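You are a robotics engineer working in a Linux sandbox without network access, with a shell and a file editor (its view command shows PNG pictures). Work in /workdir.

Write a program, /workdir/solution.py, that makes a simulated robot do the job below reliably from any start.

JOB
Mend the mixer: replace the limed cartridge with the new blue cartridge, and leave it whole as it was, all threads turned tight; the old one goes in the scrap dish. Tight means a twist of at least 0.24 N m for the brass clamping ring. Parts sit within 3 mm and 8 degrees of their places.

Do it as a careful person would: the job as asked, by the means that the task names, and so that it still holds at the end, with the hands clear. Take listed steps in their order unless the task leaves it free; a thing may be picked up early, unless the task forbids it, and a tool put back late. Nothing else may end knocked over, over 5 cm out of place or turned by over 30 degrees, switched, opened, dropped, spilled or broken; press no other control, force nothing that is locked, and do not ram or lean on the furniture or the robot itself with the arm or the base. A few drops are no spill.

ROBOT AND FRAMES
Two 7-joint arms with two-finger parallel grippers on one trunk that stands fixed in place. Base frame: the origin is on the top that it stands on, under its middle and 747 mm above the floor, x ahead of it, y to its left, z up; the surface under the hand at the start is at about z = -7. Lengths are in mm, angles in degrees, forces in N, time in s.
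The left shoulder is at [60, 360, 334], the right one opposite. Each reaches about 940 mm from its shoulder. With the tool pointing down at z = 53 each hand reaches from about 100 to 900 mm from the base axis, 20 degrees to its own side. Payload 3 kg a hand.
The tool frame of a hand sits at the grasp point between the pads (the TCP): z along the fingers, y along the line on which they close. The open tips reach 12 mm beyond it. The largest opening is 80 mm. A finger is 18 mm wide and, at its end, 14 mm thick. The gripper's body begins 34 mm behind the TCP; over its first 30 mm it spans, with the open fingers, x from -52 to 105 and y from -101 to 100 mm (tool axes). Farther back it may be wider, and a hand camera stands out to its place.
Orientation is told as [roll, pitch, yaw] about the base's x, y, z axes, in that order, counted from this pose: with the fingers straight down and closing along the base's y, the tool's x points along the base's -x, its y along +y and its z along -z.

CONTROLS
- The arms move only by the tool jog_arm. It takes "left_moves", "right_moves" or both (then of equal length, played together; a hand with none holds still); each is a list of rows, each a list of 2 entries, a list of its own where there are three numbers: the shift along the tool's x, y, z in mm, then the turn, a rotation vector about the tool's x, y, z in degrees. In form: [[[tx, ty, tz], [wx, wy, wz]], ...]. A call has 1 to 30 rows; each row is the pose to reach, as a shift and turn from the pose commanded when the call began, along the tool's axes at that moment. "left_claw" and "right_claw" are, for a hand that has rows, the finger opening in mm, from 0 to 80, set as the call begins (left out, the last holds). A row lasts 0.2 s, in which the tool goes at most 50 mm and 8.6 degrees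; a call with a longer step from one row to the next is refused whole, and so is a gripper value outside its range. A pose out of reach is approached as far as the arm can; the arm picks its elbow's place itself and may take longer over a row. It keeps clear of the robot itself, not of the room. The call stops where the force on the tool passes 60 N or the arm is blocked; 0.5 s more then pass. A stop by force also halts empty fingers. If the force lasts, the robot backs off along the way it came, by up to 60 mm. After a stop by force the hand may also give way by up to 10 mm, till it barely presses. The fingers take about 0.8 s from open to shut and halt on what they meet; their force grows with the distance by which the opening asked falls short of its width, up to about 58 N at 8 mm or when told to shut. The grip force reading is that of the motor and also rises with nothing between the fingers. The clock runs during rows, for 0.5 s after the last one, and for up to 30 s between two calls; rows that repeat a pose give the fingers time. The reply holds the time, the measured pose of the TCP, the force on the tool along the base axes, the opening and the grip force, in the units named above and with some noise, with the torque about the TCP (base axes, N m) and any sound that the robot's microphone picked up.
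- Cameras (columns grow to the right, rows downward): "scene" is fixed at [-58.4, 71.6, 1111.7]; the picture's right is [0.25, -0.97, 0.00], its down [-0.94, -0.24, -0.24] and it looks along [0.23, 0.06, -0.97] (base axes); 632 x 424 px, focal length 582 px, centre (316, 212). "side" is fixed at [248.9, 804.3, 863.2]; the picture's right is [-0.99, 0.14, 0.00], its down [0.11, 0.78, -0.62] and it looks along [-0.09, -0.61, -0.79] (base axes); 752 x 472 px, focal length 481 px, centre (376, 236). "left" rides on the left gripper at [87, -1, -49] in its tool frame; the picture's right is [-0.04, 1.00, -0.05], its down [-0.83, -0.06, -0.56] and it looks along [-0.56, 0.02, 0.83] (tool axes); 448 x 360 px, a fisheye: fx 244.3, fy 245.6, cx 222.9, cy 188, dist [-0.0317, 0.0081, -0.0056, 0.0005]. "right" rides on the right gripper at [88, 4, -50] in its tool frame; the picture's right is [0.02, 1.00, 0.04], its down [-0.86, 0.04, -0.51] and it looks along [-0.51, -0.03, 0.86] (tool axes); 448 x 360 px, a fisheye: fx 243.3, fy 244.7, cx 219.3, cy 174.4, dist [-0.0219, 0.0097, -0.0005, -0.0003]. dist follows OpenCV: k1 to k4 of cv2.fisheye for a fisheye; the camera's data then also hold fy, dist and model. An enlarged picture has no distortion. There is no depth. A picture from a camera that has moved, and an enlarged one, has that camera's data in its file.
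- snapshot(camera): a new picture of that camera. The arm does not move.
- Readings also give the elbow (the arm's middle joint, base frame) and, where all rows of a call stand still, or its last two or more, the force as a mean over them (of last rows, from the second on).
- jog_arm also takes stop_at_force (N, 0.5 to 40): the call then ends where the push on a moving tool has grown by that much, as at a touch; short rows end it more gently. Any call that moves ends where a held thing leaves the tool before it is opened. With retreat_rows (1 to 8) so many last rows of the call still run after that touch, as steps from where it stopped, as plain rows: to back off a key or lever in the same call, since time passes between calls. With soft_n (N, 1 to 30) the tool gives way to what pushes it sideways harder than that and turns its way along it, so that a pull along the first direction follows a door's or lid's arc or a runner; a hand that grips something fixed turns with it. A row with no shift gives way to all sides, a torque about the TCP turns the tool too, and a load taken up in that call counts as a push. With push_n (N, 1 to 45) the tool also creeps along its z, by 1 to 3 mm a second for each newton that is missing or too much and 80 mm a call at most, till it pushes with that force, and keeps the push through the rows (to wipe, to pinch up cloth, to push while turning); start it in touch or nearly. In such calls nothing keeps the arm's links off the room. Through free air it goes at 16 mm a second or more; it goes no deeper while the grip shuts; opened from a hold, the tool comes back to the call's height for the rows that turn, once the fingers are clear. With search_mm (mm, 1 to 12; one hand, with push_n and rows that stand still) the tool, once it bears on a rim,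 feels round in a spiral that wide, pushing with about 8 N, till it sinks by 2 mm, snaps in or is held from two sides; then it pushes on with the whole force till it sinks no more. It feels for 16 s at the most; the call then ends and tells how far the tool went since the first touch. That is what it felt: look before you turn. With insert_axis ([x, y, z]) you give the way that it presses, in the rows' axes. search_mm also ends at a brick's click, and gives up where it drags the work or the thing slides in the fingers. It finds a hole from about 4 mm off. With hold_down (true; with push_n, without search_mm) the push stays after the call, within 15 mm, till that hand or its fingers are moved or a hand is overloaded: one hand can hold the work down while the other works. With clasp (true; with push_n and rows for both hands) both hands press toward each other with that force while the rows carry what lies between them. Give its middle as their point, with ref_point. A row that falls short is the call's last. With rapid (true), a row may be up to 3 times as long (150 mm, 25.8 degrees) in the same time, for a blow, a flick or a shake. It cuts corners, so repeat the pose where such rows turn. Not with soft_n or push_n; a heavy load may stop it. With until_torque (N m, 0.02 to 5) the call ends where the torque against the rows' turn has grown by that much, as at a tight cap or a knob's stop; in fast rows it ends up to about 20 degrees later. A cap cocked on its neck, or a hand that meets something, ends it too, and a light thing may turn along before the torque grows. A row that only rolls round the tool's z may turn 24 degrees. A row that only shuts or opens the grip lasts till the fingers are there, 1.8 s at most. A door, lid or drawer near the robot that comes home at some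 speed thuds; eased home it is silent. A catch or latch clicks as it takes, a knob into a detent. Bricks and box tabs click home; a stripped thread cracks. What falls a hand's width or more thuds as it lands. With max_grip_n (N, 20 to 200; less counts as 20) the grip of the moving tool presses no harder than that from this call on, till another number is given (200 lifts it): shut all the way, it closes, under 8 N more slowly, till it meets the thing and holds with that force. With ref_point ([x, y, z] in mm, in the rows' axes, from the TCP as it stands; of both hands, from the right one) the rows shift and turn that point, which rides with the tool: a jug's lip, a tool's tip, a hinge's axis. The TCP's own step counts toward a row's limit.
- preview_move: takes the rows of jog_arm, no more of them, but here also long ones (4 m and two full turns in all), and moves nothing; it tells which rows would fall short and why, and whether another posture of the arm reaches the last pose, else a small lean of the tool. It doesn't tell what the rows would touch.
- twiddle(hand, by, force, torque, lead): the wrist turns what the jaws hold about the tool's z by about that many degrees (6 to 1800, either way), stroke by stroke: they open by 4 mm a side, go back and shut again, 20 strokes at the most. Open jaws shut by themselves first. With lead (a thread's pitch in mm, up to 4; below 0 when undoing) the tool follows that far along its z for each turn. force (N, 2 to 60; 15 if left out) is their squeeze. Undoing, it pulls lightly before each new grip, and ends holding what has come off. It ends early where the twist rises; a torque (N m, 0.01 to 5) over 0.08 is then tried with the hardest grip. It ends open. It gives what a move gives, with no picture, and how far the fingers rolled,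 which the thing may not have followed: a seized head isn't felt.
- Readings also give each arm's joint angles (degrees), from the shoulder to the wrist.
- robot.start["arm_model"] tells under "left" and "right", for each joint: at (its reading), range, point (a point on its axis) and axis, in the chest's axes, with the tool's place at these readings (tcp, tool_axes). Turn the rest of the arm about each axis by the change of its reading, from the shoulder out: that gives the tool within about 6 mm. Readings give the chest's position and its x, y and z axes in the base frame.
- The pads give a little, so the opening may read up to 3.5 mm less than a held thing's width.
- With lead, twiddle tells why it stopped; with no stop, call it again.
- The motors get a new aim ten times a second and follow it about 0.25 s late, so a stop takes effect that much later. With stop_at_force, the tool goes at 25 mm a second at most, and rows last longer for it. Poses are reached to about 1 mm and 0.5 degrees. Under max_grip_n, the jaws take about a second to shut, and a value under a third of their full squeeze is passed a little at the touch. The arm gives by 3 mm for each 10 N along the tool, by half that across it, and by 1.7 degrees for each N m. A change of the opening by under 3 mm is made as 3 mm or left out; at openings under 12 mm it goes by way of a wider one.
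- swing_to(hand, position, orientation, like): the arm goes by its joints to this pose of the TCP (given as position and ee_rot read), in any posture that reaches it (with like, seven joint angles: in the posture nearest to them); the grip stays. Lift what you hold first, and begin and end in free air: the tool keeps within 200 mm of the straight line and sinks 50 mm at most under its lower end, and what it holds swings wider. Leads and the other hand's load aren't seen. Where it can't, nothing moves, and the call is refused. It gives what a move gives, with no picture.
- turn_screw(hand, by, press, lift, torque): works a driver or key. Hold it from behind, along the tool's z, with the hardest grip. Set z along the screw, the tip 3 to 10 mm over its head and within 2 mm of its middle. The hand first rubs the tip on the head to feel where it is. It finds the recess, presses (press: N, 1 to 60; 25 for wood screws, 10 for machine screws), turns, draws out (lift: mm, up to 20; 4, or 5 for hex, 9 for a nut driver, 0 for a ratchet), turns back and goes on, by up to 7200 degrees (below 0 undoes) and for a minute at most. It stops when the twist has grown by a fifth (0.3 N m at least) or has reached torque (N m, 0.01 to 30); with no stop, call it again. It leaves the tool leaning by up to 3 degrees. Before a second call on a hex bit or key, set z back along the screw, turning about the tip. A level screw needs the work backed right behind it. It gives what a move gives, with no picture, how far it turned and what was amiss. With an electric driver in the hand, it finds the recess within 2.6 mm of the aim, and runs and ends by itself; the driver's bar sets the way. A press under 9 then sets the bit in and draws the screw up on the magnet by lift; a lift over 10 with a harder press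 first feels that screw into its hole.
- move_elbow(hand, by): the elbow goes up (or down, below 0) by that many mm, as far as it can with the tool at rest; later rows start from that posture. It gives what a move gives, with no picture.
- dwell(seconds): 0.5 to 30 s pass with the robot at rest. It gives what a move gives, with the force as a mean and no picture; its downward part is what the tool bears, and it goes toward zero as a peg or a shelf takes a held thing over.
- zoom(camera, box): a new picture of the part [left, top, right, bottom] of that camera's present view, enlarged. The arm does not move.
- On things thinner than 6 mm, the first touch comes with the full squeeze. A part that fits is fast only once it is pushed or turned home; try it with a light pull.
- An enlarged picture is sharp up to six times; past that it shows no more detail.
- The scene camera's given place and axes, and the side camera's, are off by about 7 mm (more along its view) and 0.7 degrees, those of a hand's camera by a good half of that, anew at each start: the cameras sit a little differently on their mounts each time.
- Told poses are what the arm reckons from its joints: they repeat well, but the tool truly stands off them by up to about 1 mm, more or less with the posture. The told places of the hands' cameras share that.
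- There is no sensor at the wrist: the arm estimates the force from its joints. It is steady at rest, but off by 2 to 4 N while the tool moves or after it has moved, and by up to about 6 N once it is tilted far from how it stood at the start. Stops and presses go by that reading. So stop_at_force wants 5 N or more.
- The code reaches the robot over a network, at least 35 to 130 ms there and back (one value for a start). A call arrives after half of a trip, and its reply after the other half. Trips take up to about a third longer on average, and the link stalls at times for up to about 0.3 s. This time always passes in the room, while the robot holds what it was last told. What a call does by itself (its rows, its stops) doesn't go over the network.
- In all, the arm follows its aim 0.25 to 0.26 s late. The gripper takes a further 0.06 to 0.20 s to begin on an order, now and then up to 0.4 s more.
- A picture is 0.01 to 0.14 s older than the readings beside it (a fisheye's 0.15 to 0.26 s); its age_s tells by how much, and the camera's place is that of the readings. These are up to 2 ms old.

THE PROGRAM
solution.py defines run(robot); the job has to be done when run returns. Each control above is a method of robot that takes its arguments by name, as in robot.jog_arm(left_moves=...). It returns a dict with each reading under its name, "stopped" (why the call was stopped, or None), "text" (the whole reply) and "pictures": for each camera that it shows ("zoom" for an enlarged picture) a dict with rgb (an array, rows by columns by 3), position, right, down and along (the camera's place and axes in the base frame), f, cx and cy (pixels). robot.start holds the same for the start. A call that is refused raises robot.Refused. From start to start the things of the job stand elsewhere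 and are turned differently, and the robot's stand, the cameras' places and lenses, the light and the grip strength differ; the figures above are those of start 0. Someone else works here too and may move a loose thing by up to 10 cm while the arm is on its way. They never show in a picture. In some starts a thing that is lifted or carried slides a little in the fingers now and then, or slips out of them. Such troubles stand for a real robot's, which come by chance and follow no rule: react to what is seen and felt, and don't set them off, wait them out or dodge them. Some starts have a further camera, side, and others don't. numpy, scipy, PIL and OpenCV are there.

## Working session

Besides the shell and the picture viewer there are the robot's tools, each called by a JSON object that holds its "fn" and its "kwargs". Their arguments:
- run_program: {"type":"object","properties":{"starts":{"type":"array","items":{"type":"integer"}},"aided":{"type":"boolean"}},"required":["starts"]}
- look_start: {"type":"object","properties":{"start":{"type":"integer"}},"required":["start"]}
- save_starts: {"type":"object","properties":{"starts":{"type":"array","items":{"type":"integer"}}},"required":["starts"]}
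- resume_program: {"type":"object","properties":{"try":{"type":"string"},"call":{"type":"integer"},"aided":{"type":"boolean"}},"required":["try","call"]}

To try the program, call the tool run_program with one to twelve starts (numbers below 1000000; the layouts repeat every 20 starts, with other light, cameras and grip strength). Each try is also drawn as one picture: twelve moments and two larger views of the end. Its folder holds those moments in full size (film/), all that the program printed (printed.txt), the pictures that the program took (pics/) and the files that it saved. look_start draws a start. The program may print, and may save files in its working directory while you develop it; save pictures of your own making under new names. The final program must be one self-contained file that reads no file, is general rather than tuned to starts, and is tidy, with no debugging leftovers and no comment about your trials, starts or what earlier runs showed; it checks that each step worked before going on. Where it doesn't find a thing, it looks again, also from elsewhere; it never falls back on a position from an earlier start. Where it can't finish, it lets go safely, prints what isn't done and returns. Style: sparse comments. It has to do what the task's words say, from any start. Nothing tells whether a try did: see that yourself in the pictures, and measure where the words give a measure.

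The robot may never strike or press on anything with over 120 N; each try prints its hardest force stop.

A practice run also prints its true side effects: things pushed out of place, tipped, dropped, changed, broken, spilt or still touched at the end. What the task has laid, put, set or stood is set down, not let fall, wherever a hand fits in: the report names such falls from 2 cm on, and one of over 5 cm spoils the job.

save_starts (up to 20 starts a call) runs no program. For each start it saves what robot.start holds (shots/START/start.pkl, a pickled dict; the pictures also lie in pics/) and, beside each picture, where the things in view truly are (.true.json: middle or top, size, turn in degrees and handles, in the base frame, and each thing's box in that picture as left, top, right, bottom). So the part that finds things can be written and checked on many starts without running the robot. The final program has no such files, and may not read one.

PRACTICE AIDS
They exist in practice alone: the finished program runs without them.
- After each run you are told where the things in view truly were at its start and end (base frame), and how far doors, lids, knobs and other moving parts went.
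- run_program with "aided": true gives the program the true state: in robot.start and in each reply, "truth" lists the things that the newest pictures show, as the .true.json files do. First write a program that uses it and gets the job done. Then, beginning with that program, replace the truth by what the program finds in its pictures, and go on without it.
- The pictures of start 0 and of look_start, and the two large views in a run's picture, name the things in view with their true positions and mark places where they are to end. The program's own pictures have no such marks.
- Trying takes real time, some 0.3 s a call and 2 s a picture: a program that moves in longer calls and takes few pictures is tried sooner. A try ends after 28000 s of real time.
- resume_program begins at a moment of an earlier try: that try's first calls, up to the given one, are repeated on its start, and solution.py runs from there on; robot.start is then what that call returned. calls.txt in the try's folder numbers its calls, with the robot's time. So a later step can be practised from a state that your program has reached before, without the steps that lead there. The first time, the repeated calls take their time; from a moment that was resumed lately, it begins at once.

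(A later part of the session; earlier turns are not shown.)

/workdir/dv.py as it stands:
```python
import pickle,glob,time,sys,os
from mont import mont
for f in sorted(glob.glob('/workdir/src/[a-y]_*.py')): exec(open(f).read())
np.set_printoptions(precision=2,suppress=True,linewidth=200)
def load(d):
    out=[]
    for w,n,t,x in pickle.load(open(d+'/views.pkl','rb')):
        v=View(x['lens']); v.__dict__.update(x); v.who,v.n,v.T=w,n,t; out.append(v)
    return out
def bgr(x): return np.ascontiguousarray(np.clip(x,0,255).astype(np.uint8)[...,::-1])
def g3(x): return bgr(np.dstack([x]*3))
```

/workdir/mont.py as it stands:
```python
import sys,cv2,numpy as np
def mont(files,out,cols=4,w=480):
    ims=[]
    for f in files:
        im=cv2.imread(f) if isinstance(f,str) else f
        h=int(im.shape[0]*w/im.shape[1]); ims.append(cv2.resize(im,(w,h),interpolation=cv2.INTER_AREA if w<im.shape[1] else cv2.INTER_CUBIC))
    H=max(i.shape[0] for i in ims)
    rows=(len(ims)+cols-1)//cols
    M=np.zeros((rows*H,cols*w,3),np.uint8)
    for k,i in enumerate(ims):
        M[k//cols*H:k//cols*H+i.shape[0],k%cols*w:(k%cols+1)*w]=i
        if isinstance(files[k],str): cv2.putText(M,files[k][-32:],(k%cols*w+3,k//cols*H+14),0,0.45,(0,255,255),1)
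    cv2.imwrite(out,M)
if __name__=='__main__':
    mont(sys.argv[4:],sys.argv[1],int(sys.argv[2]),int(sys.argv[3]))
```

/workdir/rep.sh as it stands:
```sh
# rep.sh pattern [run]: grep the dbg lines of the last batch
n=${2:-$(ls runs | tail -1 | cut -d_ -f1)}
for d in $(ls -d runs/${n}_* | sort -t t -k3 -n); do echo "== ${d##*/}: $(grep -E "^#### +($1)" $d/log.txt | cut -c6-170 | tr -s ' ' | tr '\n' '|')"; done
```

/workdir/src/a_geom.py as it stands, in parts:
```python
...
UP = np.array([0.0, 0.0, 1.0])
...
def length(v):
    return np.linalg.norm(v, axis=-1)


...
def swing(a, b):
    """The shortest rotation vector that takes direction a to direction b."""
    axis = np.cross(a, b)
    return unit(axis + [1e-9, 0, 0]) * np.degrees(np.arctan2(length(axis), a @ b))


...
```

View /workdir/start0/pics/000_side.png

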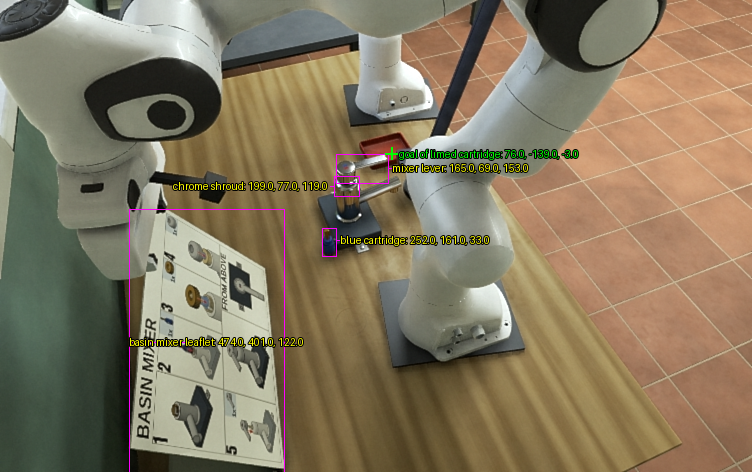

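```bash
cd /workdir && sed -n 515,545p runs/037_start40/log.txt | cut -c1-330; echo; sed -n 572,596p runs/037_start36/log.txt | cut -c1-330; grep -h "241" runs/037_start40/calls.txt | head -3 | cut -c1-600
```

```text
385 check_hold<carry<put_on<press_on zoom
####   hold 21 [ 0.  -0.2 -0.2] -0.3 0.41 0.2
386 lower<put_on<press_on<<lambda> jog_arm r t488.4 {'stop_at_force': 10.0} p[200.5, 77.1, 167.7] [-0.3, 5.4, 12.9] F[-1.2, 3.0, -4.4] Tz0.07 w42.1/37.0 q[8, 5, 63, 143, 0, 38, 58]  
        T mixer lever [166.0, 69.0, 168.0] y-77.0 t5 z[149.0, 187.0]
387 lower<put_on<press_on<<lambda> jog_arm r t491.2 {'stop_at_force': 7.0} p[200.5, 77.1, 158.3] [-0.3, 5.4, 12.9] F[0.6, 2.6, -3.0] Tz0.17 w42.1/36.4 q[9, 8, 61, 143, -4, 37, 60] stopped in row 10 (right hand): the force on the tool changed by as much as was asked; the commanded 
        T mixer lever [166.0, 69.0, 159.0] y-77.0 t5 z[140.0, 178.0]
####   on lever 1.8 
388 open<let_go<press_on<<lambda> jog_arm r t492.3 {'right_claw': 62.1} p[200.4, 77.2, 158.1] [-0.4, 5.0, 12.5] F[-0.1, 2.8, -1.7] Tz0.03 w62.2/0.1 q[9, 7, 61, 143, -4, 36, 61]  
        T mixer lever [165.0, 69.0, 155.0] y-76.0 t0 z[140.0, 169.0]
389 let_go<press_on<<lambda><attempt jog_arm r t493.5  p[199.5, 77.8, 213.1] [-0.3, 5.0, 12.5] F[-0.5, 1.4, -0.6] Tz-0.19 w62.2/0.2 q[8, -7, 63, 141, 15, 46, 48]  
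390 press_on<<lambda><attempt jog_arm r t494.9 {'right_claw': 0.0} p[198.3, 77.5, 208.7] [-0.4, 5.1, 12.5] F[-0.4, 1.5, 0.1] Tz0.05 w0.0/29.4 q[8, -6, 63, 141, 14, 45, 49]  
391 press_on<<lambda><attempt jog_arm r t495.9  p[198.9, 77.3, 188.0] [-0.5, 5.1, 12.5] F[-0.1, 2.0, -1.7] Tz0.13 w0.0/28.8 q[7, -1, 65, 142, 8, 42, 53]  
392 press_on<<lambda><attempt jog_arm r t497.7 {'stop_at_force': 6} p[199.0, 77.6, 181.6] [-0.5, 5.1, 12.5] F[-0.3, 2.1, -0.4] Tz0.26 w0.0/28.6 q[7, 1, 65, 142, 5, 40, 55] stopped in row 6 (right hand): the force on the tool changed by as much as was asked; the commanded  
393 press_on<<lambda><attempt jog_arm r t498.9  p[199.1, 77.6, 181.5] [-0.4, 5.0, 12.5] F[-1.9, 0.5, 6.0] Tz0.19 w0.0/28.3 q[7, 1, 65, 142, 5, 40, 55]  
394 press_on<<lambda><attempt jog_arm r t500.1  p[199.0, 77.8, 181.4] [-0.4, 4.8, 12.5] F[-1.1, -0.1, 11.2] Tz0.16 w0.0/28.9 q[7, 1, 65, 143, 5, 40, 55]  
        T mixer lever [165.0, 69.0, 155.0] y-77.0 t0 z[140.0, 169.0]
395 press_on<<lambda><attempt jog_arm r t501.2  p[199.0, 77.7, 181.3] [-0.3, 4.7, 12.6] F[-2.1, 0.6, 14.3] Tz0.04 w0.0/29.1 q[7, 1, 65, 143, 5, 40, 55]  
        T mixer lever [165.0, 69.0, 155.0] y-76.0 t0 z[140.0, 169.0]
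396 press_on<<lambda><attempt jog_arm r t502.4  p[199.6, 77.9, 181.0] [-0.3, 4.6, 12.5] F[-1.9, -1.1, 19.8] Tz0.02 w0.0/29.3 q[7, 1, 65, 143, 4, 40, 55]  
        T mixer lever [165.0, 70.0, 156.0] y-77.0 t2 z[140.0, 172.0]
397 press_on<<lambda><attempt jog_arm r t503.5  p[200.5, 78.3, 180.6] [-0.3, 4.5, 12.5] F[-0.9, -0.7, 25.4] Tz0.08 w0.0/29.0 q[7, 1, 65, 143, 4, 40, 56]  
        T blue cartridge [198.0, 77.0, 119.0] y-76.0 t0 z[79.0, 159.0]
        T mixer lever [166.0, 70.0, 157.0] y-77.0 t4 z[139.0, 175.0]
398 press_on<<lambda><attempt jog_arm r t504.8  p[199.5, 77.5, 180.4] [-0.5, 4.6, 12.5] F[0.2, 1.3, 0.0] Tz0.09 w0.0/0.2 q[7, 1, 64, 143, 4, 40, 56] stopped in row 3 (right hand): the force on the tool passed its limit at 241 N (the readings are fro snap
        T mixer lever [165.0, 69.0, 153.0] y-77.0 t0 z[139.0, 167.0]
####   press snap [0.2 1.3 0. ] [0.3 0.6 1.2]
399 press_on<<lambda><attempt jog_arm r t505.9  p[199.3, 77.5, 250.5] [-0.4, 4.5, 12.5] F[0.6, 1.8, -2.8] Tz-0.11 w0.0/0.0 q[11, -14, 59, 139, 20, 53, 44]  
400 park jog_arm r t511.5  p[399.7, -449.0, 480.5] [-0.1, 0.0, 0.1] F[-1.4, 2.2, -0.2] Tz0.05 w0.0/0.0 q[-9, -38, -4, 132, -2, 86, -12]  
#### DONE

        T chrome shroud [294.0, 4.0, 184.0] y-90.0 t0 z[172.0, 196.0]
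####   hold 25 [ 0.4  0.  -0.5] -0.5 0.62 0.3
434 lower<put_on<press_on<<lambda> jog_arm r t486.3 {'stop_at_force': 10.0} p[294.4, 3.7, 135.1] [0.0, -0.2, -179.9] F[-1.9, -1.4, 3.2] Tz-0.2 w49.9/35.4 q[-42, -14, 103, 149, 28, 31, -143]  
        T chrome shroud [294.0, 3.0, 128.0] y-90.0 t0 z[116.0, 141.0]
435 lower<put_on<press_on<<lambda> jog_arm r t489.0 {'stop_at_force': 7.0} p[294.4, 3.7, 126.5] [0.0, -0.1, -179.8] F[-0.1, -1.5, 2.0] Tz-0.19 w49.7/34.5 q[-46, -15, 108, 149, 31, 30, -145] stopped in row 11 (right hand): the force on the tool changed by as much as was asked; the commanded 
        T chrome shroud [294.0, 3.0, 119.0] y-85.0 t0 z[107.0, 131.0]
####   on shroud 2.0 
436 open<let_go<press_on<<lambda> jog_arm r t490.1 {'right_claw': 69.7} p[294.4, 3.7, 126.4] [0.0, -0.1, -179.8] F[-0.1, -1.4, 1.0] Tz-0.19 w69.7/0.1 q[-47, -15, 108, 149, 31, 30, -145]  
437 let_go<press_on<<lambda><attempt jog_arm r t491.3  p[294.5, 3.7, 181.1] [0.0, -0.2, -179.9] F[-0.1, -0.9, -0.1] Tz-0.14 w69.7/0.0 q[-16, -16, 76, 148, 26, 38, -142]  
438 press_on<<lambda><attempt jog_arm r t492.7 {'right_claw': 20.0} p[293.9, 3.2, 171.9] [0.5, 0.0, -179.9] F[-0.7, -0.5, 2.1] Tz0.01 w20.5/0.0 q[-19, -14, 79, 149, 24, 37, -140]  
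439 press_on<<lambda><attempt jog_arm r t493.7  p[294.0, 3.7, 151.4] [0.5, 0.0, -179.9] F[-0.9, 1.1, 2.1] Tz-0.11 w20.5/0.1 q[-32, -11, 92, 149, 20, 32, -137]  
440 press_on<<lambda><attempt jog_arm r t495.7 {'stop_at_force': 6} p[294.1, 4.3, 143.6] [0.4, -0.1, -179.9] F[-0.5, -3.4, 3.7] Tz-0.07 w20.5/0.1 q[-38, -11, 99, 149, 21, 31, -138] stopped in row 7 (right hand): the force on the tool changed by as much as was asked; the commanded  
        T chrome shroud [294.0, 4.0, 119.0] y-85.0 t0 z[107.0, 131.0]
441 press_on<<lambda><attempt jog_arm r t496.8  p[294.3, 4.2, 143.4] [0.3, 0.0, -179.9] F[-2.4, -2.6, 10.1] Tz-0.1 w20.5/0.2 q[-38, -11, 99, 149, 21, 31, -138]  
442 press_on<<lambda><attempt jog_arm r t498.0  p[294.5, 4.3, 143.3] [0.2, -0.2, -179.9] F[-5.2, -6.1, 19.9] Tz-0.09 w20.5/0.1 q[-39, -11, 99, 149, 21, 31, -138]  
        T chrome shroud [294.0, 4.0, 119.0] y-85.0 t0 z[106.0, 131.0]
443 press_on<<lambda><attempt jog_arm r t499.1  p[294.4, 4.5, 143.2] [0.3, -0.2, -179.9] F[-5.0, -7.5, 28.2] Tz-0.09 w20.5/0.1 q[-39, -11, 99, 149, 21, 31, -138]  
444 press_on<<lambda><attempt jog_arm r t500.2  p[293.5, 4.6, 142.5] [0.3, -0.1, -179.9] F[-1.0, -2.4, 1.0] Tz-0.07 w20.5/0.1 q[-39, -11, 100, 149, 21, 31, -138] stopped in row 3 (right hand): the force on the tool passed its limit at 60 N (the readings are from snap
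        T chrome shroud [294.0, 3.0, 118.0] y-85.0 t0 z[106.0, 130.0]
####   press snap [-1.  -2.4  1. ] [-0.2  1.   0. ]
445 press_on<<lambda><attempt jog_arm r t501.4  p[294.0, 4.1, 212.0] [0.2, 0.0, -179.9] F[-0.5, -1.4, -1.1] Tz-0.08 w20.5/0.0 q[-8, -20, 67, 147, 27, 45, -143]  
446 look_round<locate<fetch<put_on preview_move right every row is in reach
447 travel<look_round<locate<fetch jog_arm r t503.8 {'right_claw': 80.0} p[391.4, 160.6, 162.4] [0.2, -0.3, -179.9] F[-0.2, -0.9, 1.4] Tz-0.16 w79.8/0.1 q[-74, -38, 126, 110, 39, 53, -147]  
448 look_round<locate<fetch<put_on zoom
449 look_round<locate<fetch<put_on preview_move right every row is in reach
241 277.2 s jog_arm
```

```bash
cd /workdir && for f in runs/03[4-7]*/log.txt; do echo "== $f"; grep -B3 -E " snap$" $f | grep -E "^[0-9]" | sed -E 's/ q\[[^]]*\]//; s/<[^ ]*//' | cut -c1-150; done | tail -120
```

```text
== runs/034_start36/log.txt
== runs/035_start36/log.txt
== runs/036_start30/log.txt
== runs/036_start31/log.txt
291 press_home jog_arm r t367.0  p[287.7, 95.8, 137.6] [0.1, -0.3, 30.0] F[1.9, -2.3, 14.3] Tz-0.1 w19.2/0.2  
292 press_home jog_arm r t368.1  p[287.7, 95.8, 137.5] [0.2, -0.4, 30.0] F[1.3, -2.2, 19.1] Tz-0.1 w19.2/0.1  
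293 press_home jog_arm r t369.2  p[287.6, 95.7, 136.6] [0.1, -0.3, 30.0] F[1.1, -2.6, 21.4] Tz-0.08 w19.2/0.1  snap
317 lower jog_arm r t394.6 {'stop_at_force': 10.0} p[287.6, 95.8, 157.1] [-0.1, -0.2, -179.1] F[0.8, -0.6, -1.5] Tz0.08 w38.7/55.5  
318 lower jog_arm r t397.4 {'stop_at_force': 7.0} p[287.8, 95.8, 147.7] [-0.1, -0.2, -179.1] F[3.1, 1.5, -3.4] Tz-0.04 w38.7/56.5 stopped in row 12 (r
== runs/036_start32/log.txt
277 press_home jog_arm r t351.8 {'stop_at_force': 6} p[284.0, 53.1, 125.8] [-0.2, -0.2, -150.0] F[2.1, -0.3, 1.3] Tz-0.06 w18.5/0.3 stopped in row 10 
278 press_home jog_arm r t353.1  p[283.6, 52.9, 125.6] [-0.2, 0.0, -150.1] F[3.7, -1.0, 6.4] Tz-0.08 w18.6/0.2  
279 press_home jog_arm r t354.3  p[283.7, 53.1, 125.5] [-0.1, 0.0, -150.1] F[3.1, -2.5, 12.4] Tz-0.07 w18.6/0.3  
280 press_home jog_arm r t355.5  p[284.1, 52.9, 124.5] [0.0, 0.0, -150.1] F[1.5, -4.4, 15.7] Tz-0.09 w18.7/1.0  snap
== runs/036_start33/log.txt
== runs/037_start34/log.txt
324 press_on jog_arm r t430.0  p[248.2, 158.6, 134.2] [-0.2, 0.2, -150.4] F[2.1, -1.5, 12.3] Tz0.07 w19.1/0.4  
325 press_on jog_arm r t431.2  p[248.2, 158.5, 134.1] [-0.3, 0.3, -150.4] F[1.3, -0.8, 16.6] Tz0.07 w19.1/0.5  
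326 press_on jog_arm r t432.5  p[248.2, 158.2, 133.1] [-0.1, 0.2, -150.4] F[0.6, -1.9, 19.0] Tz0.14 w19.3/1.3  snap
367 press_on jog_arm r t491.5  p[248.2, 158.1, 167.2] [0.0, -0.3, 11.5] F[-0.9, -3.2, 27.3] Tz0.08 w0.0/51.1  
368 press_on jog_arm r t492.7  p[248.2, 158.1, 167.2] [0.1, -0.3, 11.5] F[-2.1, -2.7, 31.7] Tz0.08 w0.0/51.3  
369 press_on jog_arm r t494.0  p[248.3, 158.1, 167.1] [0.1, -0.4, 11.5] F[-2.9, -4.6, 36.2] Tz0.08 w0.0/50.7  
370 press_on jog_arm r t495.2  p[248.0, 158.1, 166.0] [0.2, -0.2, 11.5] F[-1.7, -5.7, 39.4] Tz0.09 w0.0/51.3  snap
== runs/037_start35/log.txt
372 lower jog_arm r t468.9 {'stop_at_force': 10.0} p[303.1, 141.9, 129.6] [-0.2, 0.1, -149.8] F[0.6, -1.4, 0.3] Tz0.08 w48.1/44.5  
373 lower jog_arm r t472.0 {'stop_at_force': 7.0} p[302.7, 142.6, 118.5] [-0.3, -0.1, -149.8] F[1.0, 1.2, -0.9] Tz0.01 w48.1/45.1 stopped in row 12 (r
415 press_on jog_arm r t529.8  p[301.6, 143.4, 171.4] [0.1, -0.1, 5.1] F[-1.4, -3.4, 27.4] Tz-0.09 w0.0/34.8  
416 press_on jog_arm r t530.9  p[301.6, 143.5, 171.4] [0.2, -0.2, 5.2] F[-2.3, -3.1, 32.0] Tz-0.1 w0.0/34.6  
417 press_on jog_arm r t532.1  p[301.3, 143.0, 170.5] [0.2, -0.2, 5.2] F[-1.6, -2.7, 34.5] Tz-0.1 w0.0/35.2  snap
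== runs/037_start36/log.txt
442 press_on jog_arm r t498.0  p[294.5, 4.3, 143.3] [0.2, -0.2, -179.9] F[-5.2, -6.1, 19.9] Tz-0.09 w20.5/0.1  
443 press_on jog_arm r t499.1  p[294.4, 4.5, 143.2] [0.3, -0.2, -179.9] F[-5.0, -7.5, 28.2] Tz-0.09 w20.5/0.1  
444 press_on jog_arm r t500.2  p[293.5, 4.6, 142.5] [0.3, -0.1, -179.9] F[-1.0, -2.4, 1.0] Tz-0.07 w20.5/0.1 stopped in row 3 (right hand): the force 
484 press_on jog_arm r t545.9  p[293.2, 4.1, 178.8] [0.1, -5.2, 6.9] F[-5.1, -3.0, 24.4] Tz-0.23 w0.0/27.4  
485 press_on jog_arm r t547.0  p[292.8, 3.9, 178.6] [0.2, -5.2, 7.0] F[-5.4, -1.2, 29.2] Tz-0.19 w0.0/27.0  
486 press_on jog_arm r t548.2  p[292.2, 3.9, 177.6] [0.1, -5.1, 7.0] F[-0.4, 1.6, 9.1] Tz-0.21 w0.0/26.5  snap
== runs/037_start37/log.txt
321 press_on jog_arm r t431.1  p[249.9, 28.4, 134.5] [-0.2, 0.0, -150.3] F[0.4, 1.2, 7.6] Tz-0.05 w17.9/0.5  
322 press_on jog_arm r t432.3  p[249.9, 28.0, 134.5] [-0.2, 0.0, -150.3] F[1.8, 3.3, 7.6] Tz0.03 w17.9/0.6  
323 press_on jog_arm r t433.5  p[249.9, 28.3, 134.3] [-0.2, 0.0, -150.3] F[-0.1, -5.2, 29.7] Tz0.03 w17.9/0.4  
324 press_on jog_arm r t434.7  p[249.8, 28.1, 133.2] [-0.1, 0.0, -150.3] F[-0.4, -1.9, 20.6] Tz0.03 w17.9/0.5  snap
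== runs/037_start38/log.txt
343 let_go jog_arm r t467.0  p[234.2, 78.7, 180.8] [0.3, 0.0, -150.2] F[-0.2, 1.5, -0.1] Tz-0.22 w69.1/0.1  
344 press_on jog_arm r t468.0 {'right_claw': 20.0} p[233.8, 78.2, 173.5] [0.3, 0.0, -150.2] F[0.5, 1.0, -0.7] Tz-0.12 w20.3/0.0  
345 press_on jog_arm r t469.1  p[233.8, 78.3, 152.4] [0.3, 0.0, -150.2] F[-1.2, 0.7, 0.0] Tz0.08 w20.3/0.2  
346 press_on jog_arm r t471.1 {'stop_at_force': 6} p[234.5, 78.8, 144.4] [0.3, 0.0, -150.2] F[-2.0, 1.3, 1.4] Tz0.0 w20.3/0.0 stopped in row 7 (right 
384 press_on jog_arm r t517.5  p[234.9, 78.4, 179.0] [-0.4, -0.1, 10.3] F[-4.6, -6.4, 32.9] Tz0.09 w0.0/26.4  
385 press_on jog_arm r t518.7  p[234.9, 78.4, 178.8] [-0.4, -0.1, 10.3] F[-5.1, -5.9, 39.2] Tz0.09 w0.0/26.8  
386 press_on jog_arm r t519.9  p[234.7, 77.5, 178.0] [-0.4, 0.0, 10.3] F[-6.8, -8.8, 41.9] Tz0.04 w0.0/26.3  snap
== runs/037_start39/log.txt
345 press_on jog_arm r t460.9  p[308.7, 47.0, 142.2] [0.0, -0.2, 180.0] F[0.3, 0.4, 6.2] Tz-0.06 w20.4/0.4  
346 press_on jog_arm r t462.1  p[308.8, 46.3, 141.2] [0.0, -0.1, 179.9] F[0.4, -0.3, 9.0] Tz-0.12 w20.4/0.1  snap
490 press_on jog_arm r t639.4  p[309.2, 48.0, 177.5] [0.0, 0.2, -172.9] F[-0.5, 0.2, 10.9] Tz-0.12 w0.0/19.8  
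491 press_on jog_arm r t640.5  p[308.9, 47.4, 176.6] [0.0, 0.1, -172.9] F[-1.2, -1.2, 14.6] Tz-0.13 w0.0/19.6  snap
== runs/037_start40/log.txt
354 press_on jog_arm r t444.1  p[199.3, 77.1, 144.7] [-0.2, 0.2, -149.6] F[0.5, -0.3, 19.4] Tz0.04 w20.9/0.9  
355 press_on jog_arm r t445.3  p[199.3, 77.2, 144.7] [-0.3, 0.2, -149.6] F[-0.1, -2.2, 25.0] Tz0.06 w20.9/0.4  
356 press_on jog_arm r t446.4  p[199.0, 76.6, 143.4] [-0.1, 0.2, -149.6] F[-1.5, -4.7, 29.1] Tz-0.07 w21.0/0.7  snap
397 press_on jog_arm r t503.5  p[200.5, 78.3, 180.6] [-0.3, 4.5, 12.5] F[-0.9, -0.7, 25.4] Tz0.08 w0.0/29.0  
398 press_on jog_arm r t504.8  p[199.5, 77.5, 180.4] [-0.5, 4.6, 12.5] F[0.2, 1.3, 0.0] Tz0.09 w0.0/0.2 stopped in row 3 (right hand): the force on th
== runs/037_start41/log.txt
392 press_on jog_arm r t580.2  p[260.0, 151.8, 129.0] [-0.2, 0.0, -179.8] F[-1.3, -1.8, 18.7] Tz0.02 w18.2/0.2  
393 press_on jog_arm r t581.4  p[260.0, 151.9, 128.9] [-0.2, 0.0, -179.8] F[-2.0, -3.2, 24.0] Tz0.02 w18.2/0.3  
394 press_on jog_arm r t582.6  p[259.8, 151.5, 127.7] [-0.1, -0.1, -179.7] F[-6.0, -3.1, 27.7] Tz0.06 w18.2/0.4  snap
```

```bash
cd /workdir && for f in runs/037*/log.txt; do echo "$f $(grep -E "^[0-9]+ close" $f | grep -oE "w[0-9.]+/[0-9.]+" | head -12 | tr '\n' ' ')"; done; sh rep.sh 'hold 2[01]|on lever|locate lever' 037
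```

```text
runs/037_start34/log.txt w38.2/66.9 w47.0/67.0 w40.1/67.3 w39.2/66.7 w39.2/66.9 w39.2/66.4 w39.2/66.7 w39.1/66.1 w39.1/66.6 w8.6/67.3 w8.6/67.3 w38.9/66.3 
runs/037_start35/log.txt w38.9/44.4 w48.1/44.9 w40.9/45.1 w40.2/44.9 w40.2/44.8 w40.2/45.1 w40.2/45.2 w40.5/44.5 w9.0/44.9 w9.0/44.9 w9.0/44.9 w40.7/45.0 
runs/037_start36/log.txt w40.2/36.1 w49.9/36.4 w43.0/35.7 w42.8/36.0 w42.6/36.0 w42.8/36.1 w42.8/35.3 w42.8/36.0 w42.8/35.8 w9.2/36.0 w9.2/36.1 w9.2/37.2 
runs/037_start37/log.txt w36.7/40.3 w45.5/39.7 w38.5/40.1 w38.6/39.9 w38.6/39.7 w38.6/39.6 w38.6/39.7 w38.6/40.1 w38.6/39.9 w8.5/40.0 w8.5/40.0 w38.7/40.4 
runs/037_start38/log.txt w40.5/35.0 w50.0/35.3 w42.7/35.1 w42.7/34.6 w42.7/34.2 w42.8/35.1 w42.8/34.8 w9.4/35.2 w9.4/35.0 w9.4/34.9 w9.2/35.2 w43.0/35.0 
runs/037_start39/log.txt w40.8/36.3 w50.6/36.4 w42.7/36.4 w43.2/35.6 w43.2/36.4 w43.2/35.5 w43.4/36.2 w43.4/35.8 w43.4/35.7 w9.6/36.0 w9.4/36.4 w9.4/36.2 
runs/037_start40/log.txt w41.9/36.7 w51.9/36.4 w43.8/36.8 w44.2/36.9 w44.2/36.3 w44.2/36.7 w44.2/37.4 w44.2/36.5 w44.4/36.4 w8.8/37.0 w9.7/36.8 w44.2/37.0 
runs/037_start41/log.txt w36.7/36.5 w45.5/35.7 w38.5/35.7 w38.2/35.8 w38.2/36.4 w38.2/35.9 w38.2/36.1 w38.2/35.8 w38.2/35.8 w8.3/36.0 w8.3/35.7 w8.3/36.4 
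== 037_start34:  hold 21 [-0.6 0.1 -0. ] 0.7 0.68 0.3| hold 21 [-0.7 0. 0.2] 0.3 0.63 0.2| hold 21 [-1.4 0.3 0.2] 0.5 0.66 0.6| hold 21 [-1.1 0.4 0. ] 0.9 0.67 0.5|locate lever [414.8 70.7 -6. ] [0. 0. 1.] [-0.2 0.4 -0.9] 0.42| on lever 0.4 |
== 037_start35:  hold 21 [ 0. -0.2 -0.6] 0.7 0.67 0.4| hold 21 [-0.5 -0.2 0.1] 0.6 0.66 0.2| hold 21 [-0.4 0. -0.4] 0.4 0.66 0.4| hold 21 [-0.4 0. -0.7] 0.8 0.64 0.6|locate lever [396. 5.3 -5.2] [-0. 0. 1.] [ 0.2 0.3 -1.6] 0.43| on lever 0.9 |
== 037_start36:  hold 20 [-2.2 0.1 1.5] 1.8 0.44 0.5| hold 20 [-3.2 0.1 2.2] 2.2 0.43 0.7|locate lever [361.2 155.3 -3.4] [0. 0. 1.] [-0.1 0.5 -0.4] 0.47| hold 20 [-0.9 0.4 -0. ] 5.6 0.46 1.3| hold 20 [ 0.4 -0.1 -0.2] -0.3 0.41 0.1| on lever 2.2 |
== 037_start37:  hold 20 [-0. -0.2 0. ] 1.5 0.64 0.3| hold 20 [-0.9 0.2 0.6] 0.6 0.65 0.3| hold 20 [-0.5 -0. 0.1] 1.0 0.63 0.2| hold 20 [-0.3 -0. -0.2] 0.9 0.65 0.3|locate lever [286.5 190.2 -2.7] [0. 0. 1.] [ 0.2 0.2 -2.3] 0.45| on lever 16.0 |locate lever [250.4 156. 28.6] [0.3 0.7 0.7] [-34.1 -34.3 28.7] 0.24|locate lever [370.1 -11.6 39.8] [-0.8 -0.2 0.6] [ 85.6 -201.9 40. ] 0.16|locate lever [204.7 149.7 16.6] [0.8 0.6 0. ] [-79.9 -40.6 16.7] 0.47|locate lever [204.6 149.5 17.1] [0.8 0.6 0. ] [-0.1 -0.2 0.6] 0.47|locate lever [205.3 150.1 17.1] [0.8 0.6 0. ] [ 0.7 0.6 -0.1] 0.48|
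== 037_start38:  hold 20 [0. 0.1 1.4] -3.8 0.45 1.2| hold 20 [ 0.4 -0.2 -0.9] 1.5 0.47 0.5|locate lever [361.2 -50. -3.6] [0. 0. 1.] [ 0.8 -0.9 -1.3] 0.42| hold 20 [ 1.1 -0.1 -0.7] -2.5 0.42 0.5| hold 20 [ 0. -0. -0.] -4.1 0.41 0.7| on lever -0.0 |
== 037_start39:  hold 20 [-1.5 -0.1 0.7] 3.8 0.41 0.8| hold 20 [ 1.2 -0.3 0.9] -8.7 0.46 2.1|locate lever [280.3 210.5 -7.1] [0. 0. 1.] [-0.1 0.5 -1.5] 0.45| hold 20 [-2.7 -0.3 1.1] -5.3 0.51 0.9| hold 20 [ 0.6 0.1 -0.2] 0.5 0.46 0.2| on lever 17.1 | hold 20 [ 0.1 0. -0.2] -0.1 0.47 0.1| hold 20 [ 0.3 0.1 -0.1] 0.2 0.52 0.1|locate lever [285.1 209.4 -7. ] [0. 0. 1.] [ 4.3 -0.3 -0. ] 0.43| hold 20 [-2.1 -0.3 1.2] -5.3 0.53 1.0| hold 20 [ 0.6 0.1 -0.5] 2.0 0.46 0.3| on lever 17.0 | hold 20 [ 0.7 -0.1 -0.9] 1.9 0.47 0.5| hold 20 [-0.4 -0.1 -0.1] -0.4 0.56 0.2|locate lever [284.1 210. -7.1] [0. 0. 1.] [ 4.2 0.2 -0.2] 0.44| hold 20 [-2.9 -0.3 1.4] -4.9 0.47 0.9| hold 20 [ 1.2 -0.2 -1. ] 2.0 0.42 0.4| on lever 16.6 | hold 20 [ 1. -0.1 -1. ] 2.0 0.42 0.4| hold 20 [ 0.4 -0.1 -0. ] -0.6 0.51 0.2|locate lever [283.7 210.5 -7.3] [0. 0. 1.] [ 4.2 0.4 -0.2] 0.45| hold 20 [-1.8 0.1 0.4] -3.0 0.49 0.5| hold 20 [-1. 0.2 -0.1] -2.3 0.45 0.4| on lever 0.1 |
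== 037_start40:  hold 21 [-1.7 -0. 2.1] 4.9 0.39 0.7| hold 21 [0.6 0.1 0.4] -4.2 0.46 1.1|locate lever [305.4 -49.8 -8. ] [0. 0. 1.] [-0. -0. -1.5] 0.42| hold 21 [ 1. -0.3 0.3] -5.3 0.45 1.4| hold 21 [ 0. -0.2 -0.2] -0.3 0.41 0.2| on lever 1.8 |
== 037_start41:  hold 20 [-0.1 -0. 0.1] -0.7 0.68 0.1| hold 20 [ 0.1 -0.2 -0. ] 0.4 0.68 0.1| hold 20 [-0.2 -0.4 0.6] 0.7 0.67 0.4| hold 20 [-0.7 -0.5 0.3] 0.0 0.63 0.4|locate lever [259.7 -14.2 -5.9] [0. 0. 1.] [-0.5 -0.1 -1. ] 0.37|locate lever [300.7 107.4 19.3] [ 0.2 0.2 -1. ] [ 40.5 121.5 24.2] 0.26|locate lever [260.1 -14.8 -6.2] [0. 0. 1.] [-0.1 -0.7 -1.2] 0.34|locate lever [201.5 -13.7 21. ] [ 0.2 -1. -0.2] [-58.7 0.4 25.9] 0.29|locate lever [ 155. -185.9 27.1] [ 0. -1. -0.] [-105.2 -171.8 32. ] 0.31|locate lever [227.1 194.8 12.1] [-0.2 1. 0. ] [-33.1 208.9 17. ] 0.25|locate lever [272.7 176.4 9.8] [-0.3 -0.4 0.9] [ 12.5 190.5 14.8] 0.26|locate lever [260.5 151.8 114.9] [ 0.4 0. -0.9] [ 0.3 165.9 119.8] 0.37|locate lever [259.6 -14. -6.1] [0. 0. 1.] [-0.6 0.1 -1.2] 0.43|locate lever [293.9 -43.7 18.1] [-0.5 -0.3 0.8] [ 34.3 -29.7 24.2] 0.22|locate lever [297.2 108.5 17.2] [ 0.1 -0.2 -1. ] [ 37.5 122.5 23.3] 0.24|locate lever [ 261.5 -105.2 16.6] [-0.3 0.9 -0.3] [ 1.9 -91.2 22.7] 0.31|locate lever [290.8 -86. -5.4] [0. 0. 1.] [ 31.1 -71.9 0.6] 0.38|locate lever [ 156. -205.9 26.6] [-0. 1. -0.] [-103.6 -191.9 32.7] 0.27|locate lever [223. 203.7 13.6] [ 0.5 -0.1 0.8] [-36.6 217.7 19.7] 0.25|locate lever [260.1 175.1 0. ] [ 0. -0.6 0.8] [ 0.5 189.1 6.1] 0.24|locate lever [260.6 152.4 114.5] [ 0.4 -0. -0.9] [ 1. 166.5 120.6] 0.36|locate lever [297.3 -41.4 10.1] [-0.5 -0.5 0.7] [ 37.7 -27.3 16.2] 0.17|locate lever [295.7 116.5 20.2] [ 0.1 -0.6 -0.8] [ 36.1 130.5 26.3] 0.25|locate lever [ 258.6 -106.5 13.4] [-0.3 0.9 0.1] [ -1.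 -92.5 19.5] 0.32|locate lever [291.1 -86.4 -6.6] [0. 0. 1.] [ 31.5 -72.4 -0.5] 0.37|locate lever [247.5 216.5 11.7] [-0.2 1. 0. ] [-12.2 230.6 17.8] 0.27|
```

```bash
cd /workdir && cat > t6.py <<'E'
from dv import *
names={'mixer lever','chrome shroud','brass clamping ring','clamping ring','blue cartridge','limed cartridge'}
for d in sorted(glob.glob('runs/'+sys.argv[1]+'*')):
    V=load(d); print('==',d)
    if d.endswith('34'): print([ (k,v) for k,v in V[-1].T.items()])
    for v in V:
        if v.who.startswith('check_hold'):
            p,R=v.tool
            best=min((t for t in v.T.values() if 'centre' in t),key=lambda t:length(np.array(t['centre'])-p))
            print(v.n,v.who[11:30],best['name'][:12],(np.array(best['centre'])-p)@R,'tilt',best.get('tilt'),'hand',round(length(swing(-UP,R[:,2])),1))
E
python3 t6.py 037 | head -170
```

```text
== runs/037_start34
[('blue cartridge', {'name': 'blue cartridge', 'centre': [247.0, 158.0, 110.0], 'size': [25.0, 28.0, 73.0], 'yaw': -75.0, 'tilt': 0, 'foot_top_z': [73.0, 146.0]}), ('chrome shroud', {'name': 'chrome shroud', 'centre': [249.0, 159.0, 110.0], 'size': [48.0, 48.0, 23.0], 'yaw': -30.0, 'tilt': 0, 'foot_top_z': [98.0, 121.0]}), ('mixer lever', {'name': 'mixer lever', 'centre': [217.0, 151.0, 175.0], 'size': [38.0, 102.0, 25.0], 'yaw': -77.0, 'tilt': 0, 'foot_top_z': [162.0, 188.0]}), ('scrap dish', {'name': 'scrap dish', 'top': [141.0, -28.0, -1.0], 'size': [114.0, 84.0], 'yaw': -2.0}), ('basin mixer leaflet', {'name': 'basin mixer leaflet', 'centre': [485.0, 436.0, 134.0], 'size': [439.0, 202.0, 278.0], 'yaw': -82.0, 'tilt': 0, 'foot_top_z': [-5.0, 273.0]}), ('red scrap dish', {'name': 'red scrap dish', 'centre': [141.0, -28.0, 6.0], 'size': [128.0, 98.0, 21.0], 'yaw': -2.0, 'tilt': 0, 'foot_top_z': [-5.0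, 16.0]}), ('brass clamping ring', {'name': 'brass clamping ring', 'centre': [249.0, 159.0, 106.0], 'size': [41.0, 41.0, 13.0], 'yaw': 67.0, 'tilt': 0, 'foot_top_z': [100.0, 113.0]}), ('limed cartridge', {'name': 'limed cartridge', 'centre': [142.0, -30.0, 35.0], 'size': [25.0, 28.0, 73.0], 'yaw': 12.0, 'tilt': 0, 'foot_top_z': [-1.0, 71.0]})]
56 lift_clear<pick_up< mixer lever [31.58  0.29  2.02] tilt 0 hand 0.1
59 carry<set_down<put_ mixer lever [31.1   0.3   1.94] tilt 0 hand 0.1
75 lift_clear<pick_up< chrome shrou [-0.89  0.15  4.64] tilt 0 hand 0.1
78 carry<set_down<put_ chrome shrou [-1.35  0.02  4.69] tilt 0 hand 0.2
144 lift_clear<pick_up< brass clampi [0.24 0.11 7.85] tilt 0 hand 0.3
147 carry<set_down<put_ brass clampi [-0.24 -0.03  7.41] tilt 0 hand 0.1
167 lift_clear<pick_up< limed cartri [10.26  1.56 21.08] tilt 0 hand 25.3
170 carry<scrap_old<att limed cartri [10.77  1.77 21.43] tilt 0 hand 25.3
175 carry<set_down<scra limed cartri [11.38  1.29 21.2 ] tilt 3 hand 22.5
213 lift_clear<pick_up< blue cartrid [-0.7   2.07 22.7 ] tilt 0 hand 0.2
217 carry<fit_new<attem blue cartrid [-0.13  1.06 23.39] tilt 0 hand 0.1
247 lift_clear<pick_up< brass clampi [-0.68  0.02  8.56] tilt 0 hand 0.1
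253 carry<put_on<fit_ri brass clampi [-0.68  0.58  8.52] tilt 0 hand 0.1
308 lift_clear<pick_up< chrome shrou [-0.29 -0.24  5.16] tilt 0 hand 0.1
315 carry<put_on<press_ chrome shrou [-0.4  -0.3   5.04] tilt 0 hand 0.3
347 lift_clear<pick_up< mixer lever [31.49 -1.01  1.68] tilt 0 hand 0.1
354 carry<put_on<press_ mixer lever [32.06 -0.5   1.22] tilt 0 hand 0.1
== runs/037_start35
58 lift_clear<pick_up< mixer lever [33.26  1.05  2.33] tilt 0 hand 0.1
61 carry<set_down<put_ mixer lever [33.06  1.    2.22] tilt 0 hand 0.1
78 lift_clear<pick_up< chrome shrou [0.71 0.9  5.07] tilt 0 hand 0.1
81 carry<set_down<put_ chrome shrou [0.04 1.03 4.82] tilt 0 hand 0.1
131 lift_clear<pick_up< brass clampi [ 0.05 -0.31  6.83] tilt 0 hand 0.2
134 carry<set_down<put_ brass clampi [0.44 0.15 7.28] tilt 0 hand 0.1
150 lift_clear<pick_up< limed cartri [-14.11   0.56  19.88] tilt 1 hand 40.2
153 carry<scrap_old<att limed cartri [-14.22  -0.28  19.91] tilt 1 hand 40.1
159 carry<set_down<scra limed cartri [-13.99   0.18  19.6 ] tilt 1 hand 40.2
245 lift_clear<pick_up< blue cartrid [ 8.51 -1.41 23.21] tilt 0 hand 24.9
248 carry<set_down<put_ blue cartrid [ 8.17 -0.99 23.45] tilt 0 hand 24.9
274 lift_clear<pick_up< blue cartrid [ 0.84  0.6  22.76] tilt 0 hand 0.5
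280 carry<fit_new<attem blue cartrid [ 1.4   1.   22.38] tilt 0 hand 0.5
305 lift_clear<pick_up< brass clampi [-0.57 -0.11  7.81] tilt 0 hand 0.2
311 carry<put_on<fit_ri brass clampi [-0.72 -0.41  7.81] tilt 0 hand 0.3
367 lift_clear<pick_up< chrome shrou [-0.11 -0.29  4.64] tilt 0 hand 0.3
371 carry<put_on<press_ chrome shrou [ 0.12 -0.56  5.12] tilt 0 hand 0.2
397 lift_clear<pick_up< mixer lever [32.11  0.97 -0.45] tilt 0 hand 2.3
402 carry<put_on<press_ mixer lever [31.59 -0.1   0.24] tilt 2 hand 0.1
== runs/037_start36
55 lift_clear<pick_up< mixer lever [34.31 -1.04  2.31] tilt 0 hand 0.1
58 carry<set_down<put_ mixer lever [34.42 -0.1   2.32] tilt 0 hand 0.1
73 lift_clear<pick_up< chrome shrou [ 0.03 -1.04  6.21] tilt 0 hand 0.2
76 carry<set_down<put_ chrome shrou [-0.14 -0.71  6.9 ] tilt 0 hand 0.1
137 lift_clear<pick_up< brass clampi [ 0.33 -0.03  7.48] tilt 0 hand 0.3
140 carry<set_down<put_ brass clampi [ 0.17 -0.11  7.41] tilt 0 hand 0.3
155 lift_clear<pick_up< limed cartri [ 1.7  -0.67 23.26] tilt 0 hand 0.2
158 carry<scrap_old<att limed cartri [ 2.57 -0.41 22.95] tilt 0 hand 0.2
182 lift_clear<recover< limed cartri [ 1.63  0.52 22.64] tilt 0 hand 0.2
185 carry<set_down<reco limed cartri [ 2.02 -0.71 22.78] tilt 0 hand 0.2
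251 lift_clear<pick_up< limed cartri [-16.9    1.62  18.9 ] tilt 0 hand 40.0
255 carry<scrap_old<att limed cartri [-17.55   0.78  19.08] tilt 0 hand 40.1
261 carry<set_down<scra limed cartri [-17.25   1.28  18.6 ] tilt 0 hand 39.9
306 lift_clear<pick_up< blue cartrid [-9.55  1.17 23.48] tilt 0 hand 25.4
309 carry<set_down<put_ blue cartrid [-9.45  1.32 24.18] tilt 0 hand 25.6
335 lift_clear<pick_up< blue cartrid [-0.52  1.32 23.64] tilt 0 hand 0.1
339 carry<fit_new<attem blue cartrid [ 0.48  2.03 23.44] tilt 0 hand 0.3
363 lift_clear<pick_up< brass clampi [-0.02  0.2   9.57] tilt 0 hand 0.3
367 carry<put_on<fit_ri brass clampi [ 0.04 -0.06  9.34] tilt 0 hand 0.2
428 lift_clear<pick_up< chrome shrou [-0.64  0.41  6.59] tilt 0 hand 0.0
433 carry<put_on<press_ chrome shrou [-0.35 -0.25  5.99] tilt 0 hand 0.1
466 lift_clear<pick_up< mixer lever [33.63 -1.01  1.91] tilt 0 hand 0.3
473 carry<put_on<press_ mixer lever [33.66 -0.93  2.06] tilt 6 hand 5.4
== runs/037_start37
57 lift_clear<pick_up< mixer lever [31.02 -0.2   1.78] tilt 0 hand 0.1
60 carry<set_down<put_ mixer lever [30.31 -0.18  2.79] tilt 0 hand 0.1
78 lift_clear<pick_up< chrome shrou [-0.28 -0.08  3.7 ] tilt 0 hand 0.2
81 carry<set_down<put_ chrome shrou [-0.26 -0.47  3.71] tilt 0 hand 0.5
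142 lift_clear<pick_up< brass clampi [-0.15  0.18  8.52] tilt 0 hand 0.1
145 carry<set_down<put_ brass clampi [-0.82 -0.6   8.05] tilt 0 hand 0.3
161 lift_clear<pick_up< limed cartri [-8.44 -0.32 22.8 ] tilt 0 hand 25.0
164 carry<scrap_old<att limed cartri [-8.68 -0.8  22.74] tilt 0 hand 24.8
168 carry<set_down<scra limed cartri [-8.78  0.12 22.91] tilt 0 hand 24.8
206 lift_clear<pick_up< blue cartrid [ 0.25  1.49 22.31] tilt 0 hand 0.4
212 carry<fit_new<attem blue cartrid [ 0.04  1.02 21.65] tilt 2 hand 1.9
239 lift_clear<pick_up< brass clampi [-0.54  0.44  8.1 ] tilt 0 hand 0.3
244 carry<put_on<fit_ri brass clampi [-0.56  0.34  7.88] tilt 0 hand 0.2
306 lift_clear<pick_up< chrome shrou [-0.79  0.1   3.19] tilt 0 hand 0.3
313 carry<put_on<press_ chrome shrou [-0.25 -0.02  3.3 ] tilt 0 hand 0.2
343 lift_clear<pick_up< mixer lever [31.33 -0.41  2.39] tilt 0 hand 2.2
347 carry<put_on<press_ mixer lever [31.32 -0.16  3.07] tilt 3 hand 3.5
350 lift_clear<recover< mixer lever [30.81  0.04  2.9 ] tilt 3 hand 3.2
== runs/037_start38
59 lift_clear<pick_up< mixer lever [33.74 -0.14  3.47] tilt 0 hand 0.3
62 carry<set_down<put_ mixer lever [34.43 -0.01  3.63] tilt 4 hand 4.1
76 lift_clear<pick_up< chrome shrou [-0.75 -0.45  7.72] tilt 0 hand 0.2
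79 carry<set_down<put_ chrome shrou [-0.07  0.01  8.55] tilt 0 hand 0.2
123 lift_clear<pick_up< brass clampi [-0.44 -0.22  6.74] tilt 0 hand 0.1
126 carry<set_down<put_ brass clampi [-0.08 -0.09  6.38] tilt 0 hand 0.2
167 lift_clear<pick_up< limed cartri [-10.02   0.43  24.67] tilt 1 hand 25.1
170 carry<scrap_old<att limed cartri [-10.02   0.12  24.53] tilt 1 hand 24.5
174 carry<set_down<scra limed cartri [-10.41   0.54  24.42] tilt 1 hand 24.5
210 lift_clear<pick_up< blue cartrid [11.98 -1.84 22.74] tilt 0 hand 25.2
213 carry<set_down<put_ blue cartrid [12.6  -2.38 22.84] tilt 0 hand 25.3
240 lift_clear<pick_up< blue cartrid [-1.49 -0.54 23.66] tilt 0 hand 0.1
246 carry<fit_new<attem blue cartrid [-0.69 -1.29 23.83] tilt 0 hand 0.2
270 lift_clear<pick_up< brass clampi [ 0.29 -0.26  9.2 ] tilt 0 hand 0.2
276 carry<put_on<fit_ri brass clampi [1.03 0.03 9.61] tilt 0 hand 0.1
335 lift_clear<pick_up< chrome shrou [0.84 0.1  6.37] tilt 0 hand 0.3
339 carry<put_on<press_ chrome shrou [ 1.13 -0.24  6.46] tilt 0 hand 0.4
369 lift_clear<pick_up< mixer lever [35.02  0.39  1.85] tilt 0 hand 0.3
373 carry<put_on<press_ mixer lever [34.81  0.71  1.94] tilt 0 hand 0.4
== runs/037_start39
54 lift_clear<pick_up< mixer lever [34.57  0.45  3.78] tilt 0 hand 0.2
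57 carry<set_down<put_ mixer lever [34.13  0.41  3.91] tilt 3 hand 3.5
75 lift_clear<pick_up< chrome shrou [0.57 0.09 6.98] tilt 0 hand 0.1
78 carry<set_down<put_ chrome shrou [ 0.54 -0.29  6.97] tilt 0 hand 0.1
137 lift_clear<pick_up< brass clampi [0.17 0.06 8.08] tilt 0 hand 0.0
140 carry<set_down<put_ brass clampi [-0.22  0.53  8.09] tilt 0 hand 0.2
159 lift_clear<pick_up< limed cartri [ 0.5   0.8  24.28] tilt 2 hand 0.3
162 carry<scrap_old<att limed cartri [ 0.93  0.85 24.05] tilt 1 hand 0.6
166 carry<set_down<scra limed cartri [ 0.82  0.11 24.36] tilt 2 hand 0.4
205 lift_clear<pick_up< blue cartrid [-18.21   1.57  20.29] tilt 0 hand 40.0
208 carry<set_down<put_ blue cartrid [-17.66   1.67  20.96] tilt 0 hand 39.5
234 lift_clear<pick_up< blue cartrid [ 1.    1.04 24.46] tilt 0 hand 0.4
238 carry<fit_new<attem blue cartrid [ 2.08  0.98 24.39] tilt 3 hand 2.7
262 lift_clear<pick_up< brass clampi [ 0.19  0.14 11.04] tilt 0 hand 0.4
268 carry<put_on<fit_ri brass clampi [ 0.91 -0.28 10.73] tilt 0 hand 0.4
330 lift_clear<pick_up< chrome shrou [1.66 0.27 7.35] tilt 0 hand 0.4
337 carry<put_on<press_ chrome shrou [1.05 0.05 8.03] tilt 0 hand 0.3
366 lift_clear<pick_up< mixer lever [-34.55  -0.21   2.47] tilt 0 hand 0.2
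373 carry<put_on<press_ mixer lever [-34.79   0.27   2.36] tilt 6 hand 5.3
376 lift_clear<recover< mixer lever [-34.19  -0.34   2.79] tilt 5 hand 5.1
379 carry<set_down<reco mixer lever [-35.06  -0.56   2.12] tilt 5 hand 5.3
402 lift_clear<pick_up< mixer lever [-33.63   0.05   2.74] tilt 0 hand 0.1
408 carry<put_on<press_ mixer lever [-33.82   0.6    2.11] tilt 5 hand 5.1
411 lift_clear<recover< mixer lever [-33.87   0.61   2.96] tilt 5 hand 5.1
414 carry<set_down<reco mixer lever [-34.33   0.17   2.81] tilt 5 hand 5.1
437 lift_clear<pick_up< mixer lever [-35.11   0.26   2.46] tilt 0 hand 0.1
441 carry<put_on<press_ mixer lever [-34.78   0.25   2.22] tilt 5 hand 5.4
444 lift_clear<recover< mixer lever [-35.26   0.43   2.35] tilt 5 hand 4.9
447 carry<set_down<reco mixer lever [-35.02   0.19   2.4 ] tilt 5 hand 4.9
474 lift_clear<pick_up< mixer lever [-34.1   -0.15   2.38] tilt 0 hand 0.1
481 carry<put_on<press_ mixer lever [-34.05  -0.02   2.28] tilt 0 hand 0.1
== runs/037_start40
60 lift_clear<pick_up< mixer lever [36.43 -0.29  2.67] tilt 0 hand 0.2
63 carry<set_down<put_ mixer lever [35.82 -0.28  2.44] tilt 0 hand 0.1
78 lift_clear<pick_up< chrome shrou [-0.21 -0.38  7.41] tilt 0 hand 0.2
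81 carry<set_down<put_ chrome shrou [-0.62 -0.1   8.13] tilt 0 hand 0.3
141 lift_clear<pick_up< brass clampi [ 0.47 -0.27  5.82] tilt 0 hand 0.1
144 carry<set_down<put_ brass clampi [-0.37  0.01  5.8 ] tilt 0 hand 0.3
162 lift_clear<pick_up< limed cartri [-21.77   0.24  14.03] tilt 0 hand 60.2
165 carry<scrap_old<att limed cartri [-21.57   0.52  13.81] tilt 1 hand 60.0
171 carry<set_down<scra limed cartri [-21.94  -0.12  13.8 ] tilt 1 hand 59.9
236 lift_clear<pick_up< blue cartrid [-1.34 -1.25 23.74] tilt 0 hand 0.1
238 carry<fit_new<attem blue cartrid [-1.65 -1.46 23.27] tilt 0 hand 0.1
261 lift_clear<pick_up< brass clampi [-0.33 -0.13 10.73] tilt 0 hand 0.1
267 carry<put_on<fit_ri brass clampi [-0.83 -0.14 11.32] tilt 0 hand 0.1
338 lift_clear<pick_up< chrome shrou [ 0.59 -0.8   7.83] tilt 0 hand 0.2
343 carry<put_on<press_ chrome shrou [ 0.73 -0.19  8.12] tilt 0 hand 0.2
378 lift_clear<pick_up< mixer lever [34.95  0.49  2.75] tilt 0 hand 1.8
385 carry<put_on<press_ mixer lever [35.28  0.58  2.57] tilt 5 hand 5.4
== runs/037_start41
56 lift_clear<pick_up< mixer lever [30.75 -0.1   3.47] tilt 0 hand 0.2
59 carry<set_down<put_ mixer lever [31.2  -0.27  2.68] tilt 0 hand 0.2
73 lift_clear<pick_up< chrome shrou [ 0.28 -0.2   2.61] tilt 0 hand 0.2
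76 carry<set_down<put_ chrome shrou [0.45 0.19 2.46] tilt 0 hand 0.3
139 lift_clear<pick_up< brass clampi [ 0.58 -0.02  8.04] tilt 0 hand 0.3
142 carry<set_down<put_ brass clampi [0.5  0.06 8.04] tilt 0 hand 0.2
159 lift_clear<pick_up< limed cartri [-14.48   0.2   19.84] tilt 0 hand 40.0
162 carry<scrap_old<att limed cartri [-14.84  -0.43  19.36] tilt 0 hand 40.1
168 carry<set_down<scra limed cartri [-14.64  -0.27  19.23] tilt 0 hand 40.0
203 lift_clear<pick_up< blue cartrid [ 9.15  0.66 22.91] tilt 0 hand 24.7
206 carry<set_down<put_ blue cartrid [ 9.37  0.09 22.96] tilt 1 hand 24.4
234 lift_clear<pick_up< blue cartrid [ 1.72  1.14 24.3 ] tilt 1 hand 1.3
240 carry<fit_new<attem blue cartrid [ 1.1   0.91 23.99] tilt 1 hand 0.2
266 lift_clear<pick_up< brass clampi [ 0.11 -0.11  8.71] tilt 0 hand 0.3
272 carry<put_on<fit_ri brass clampi [ 0.68 -0.54  8.61] tilt 0 hand 0.4
343 lift_clear<pick_up< chrome shrou [0.11 0.04 5.07] tilt 0 hand 1.7
346 carry<put_on<press_ chrome shrou [-0.48 -0.22  4.86] tilt 1 hand 0.2
```

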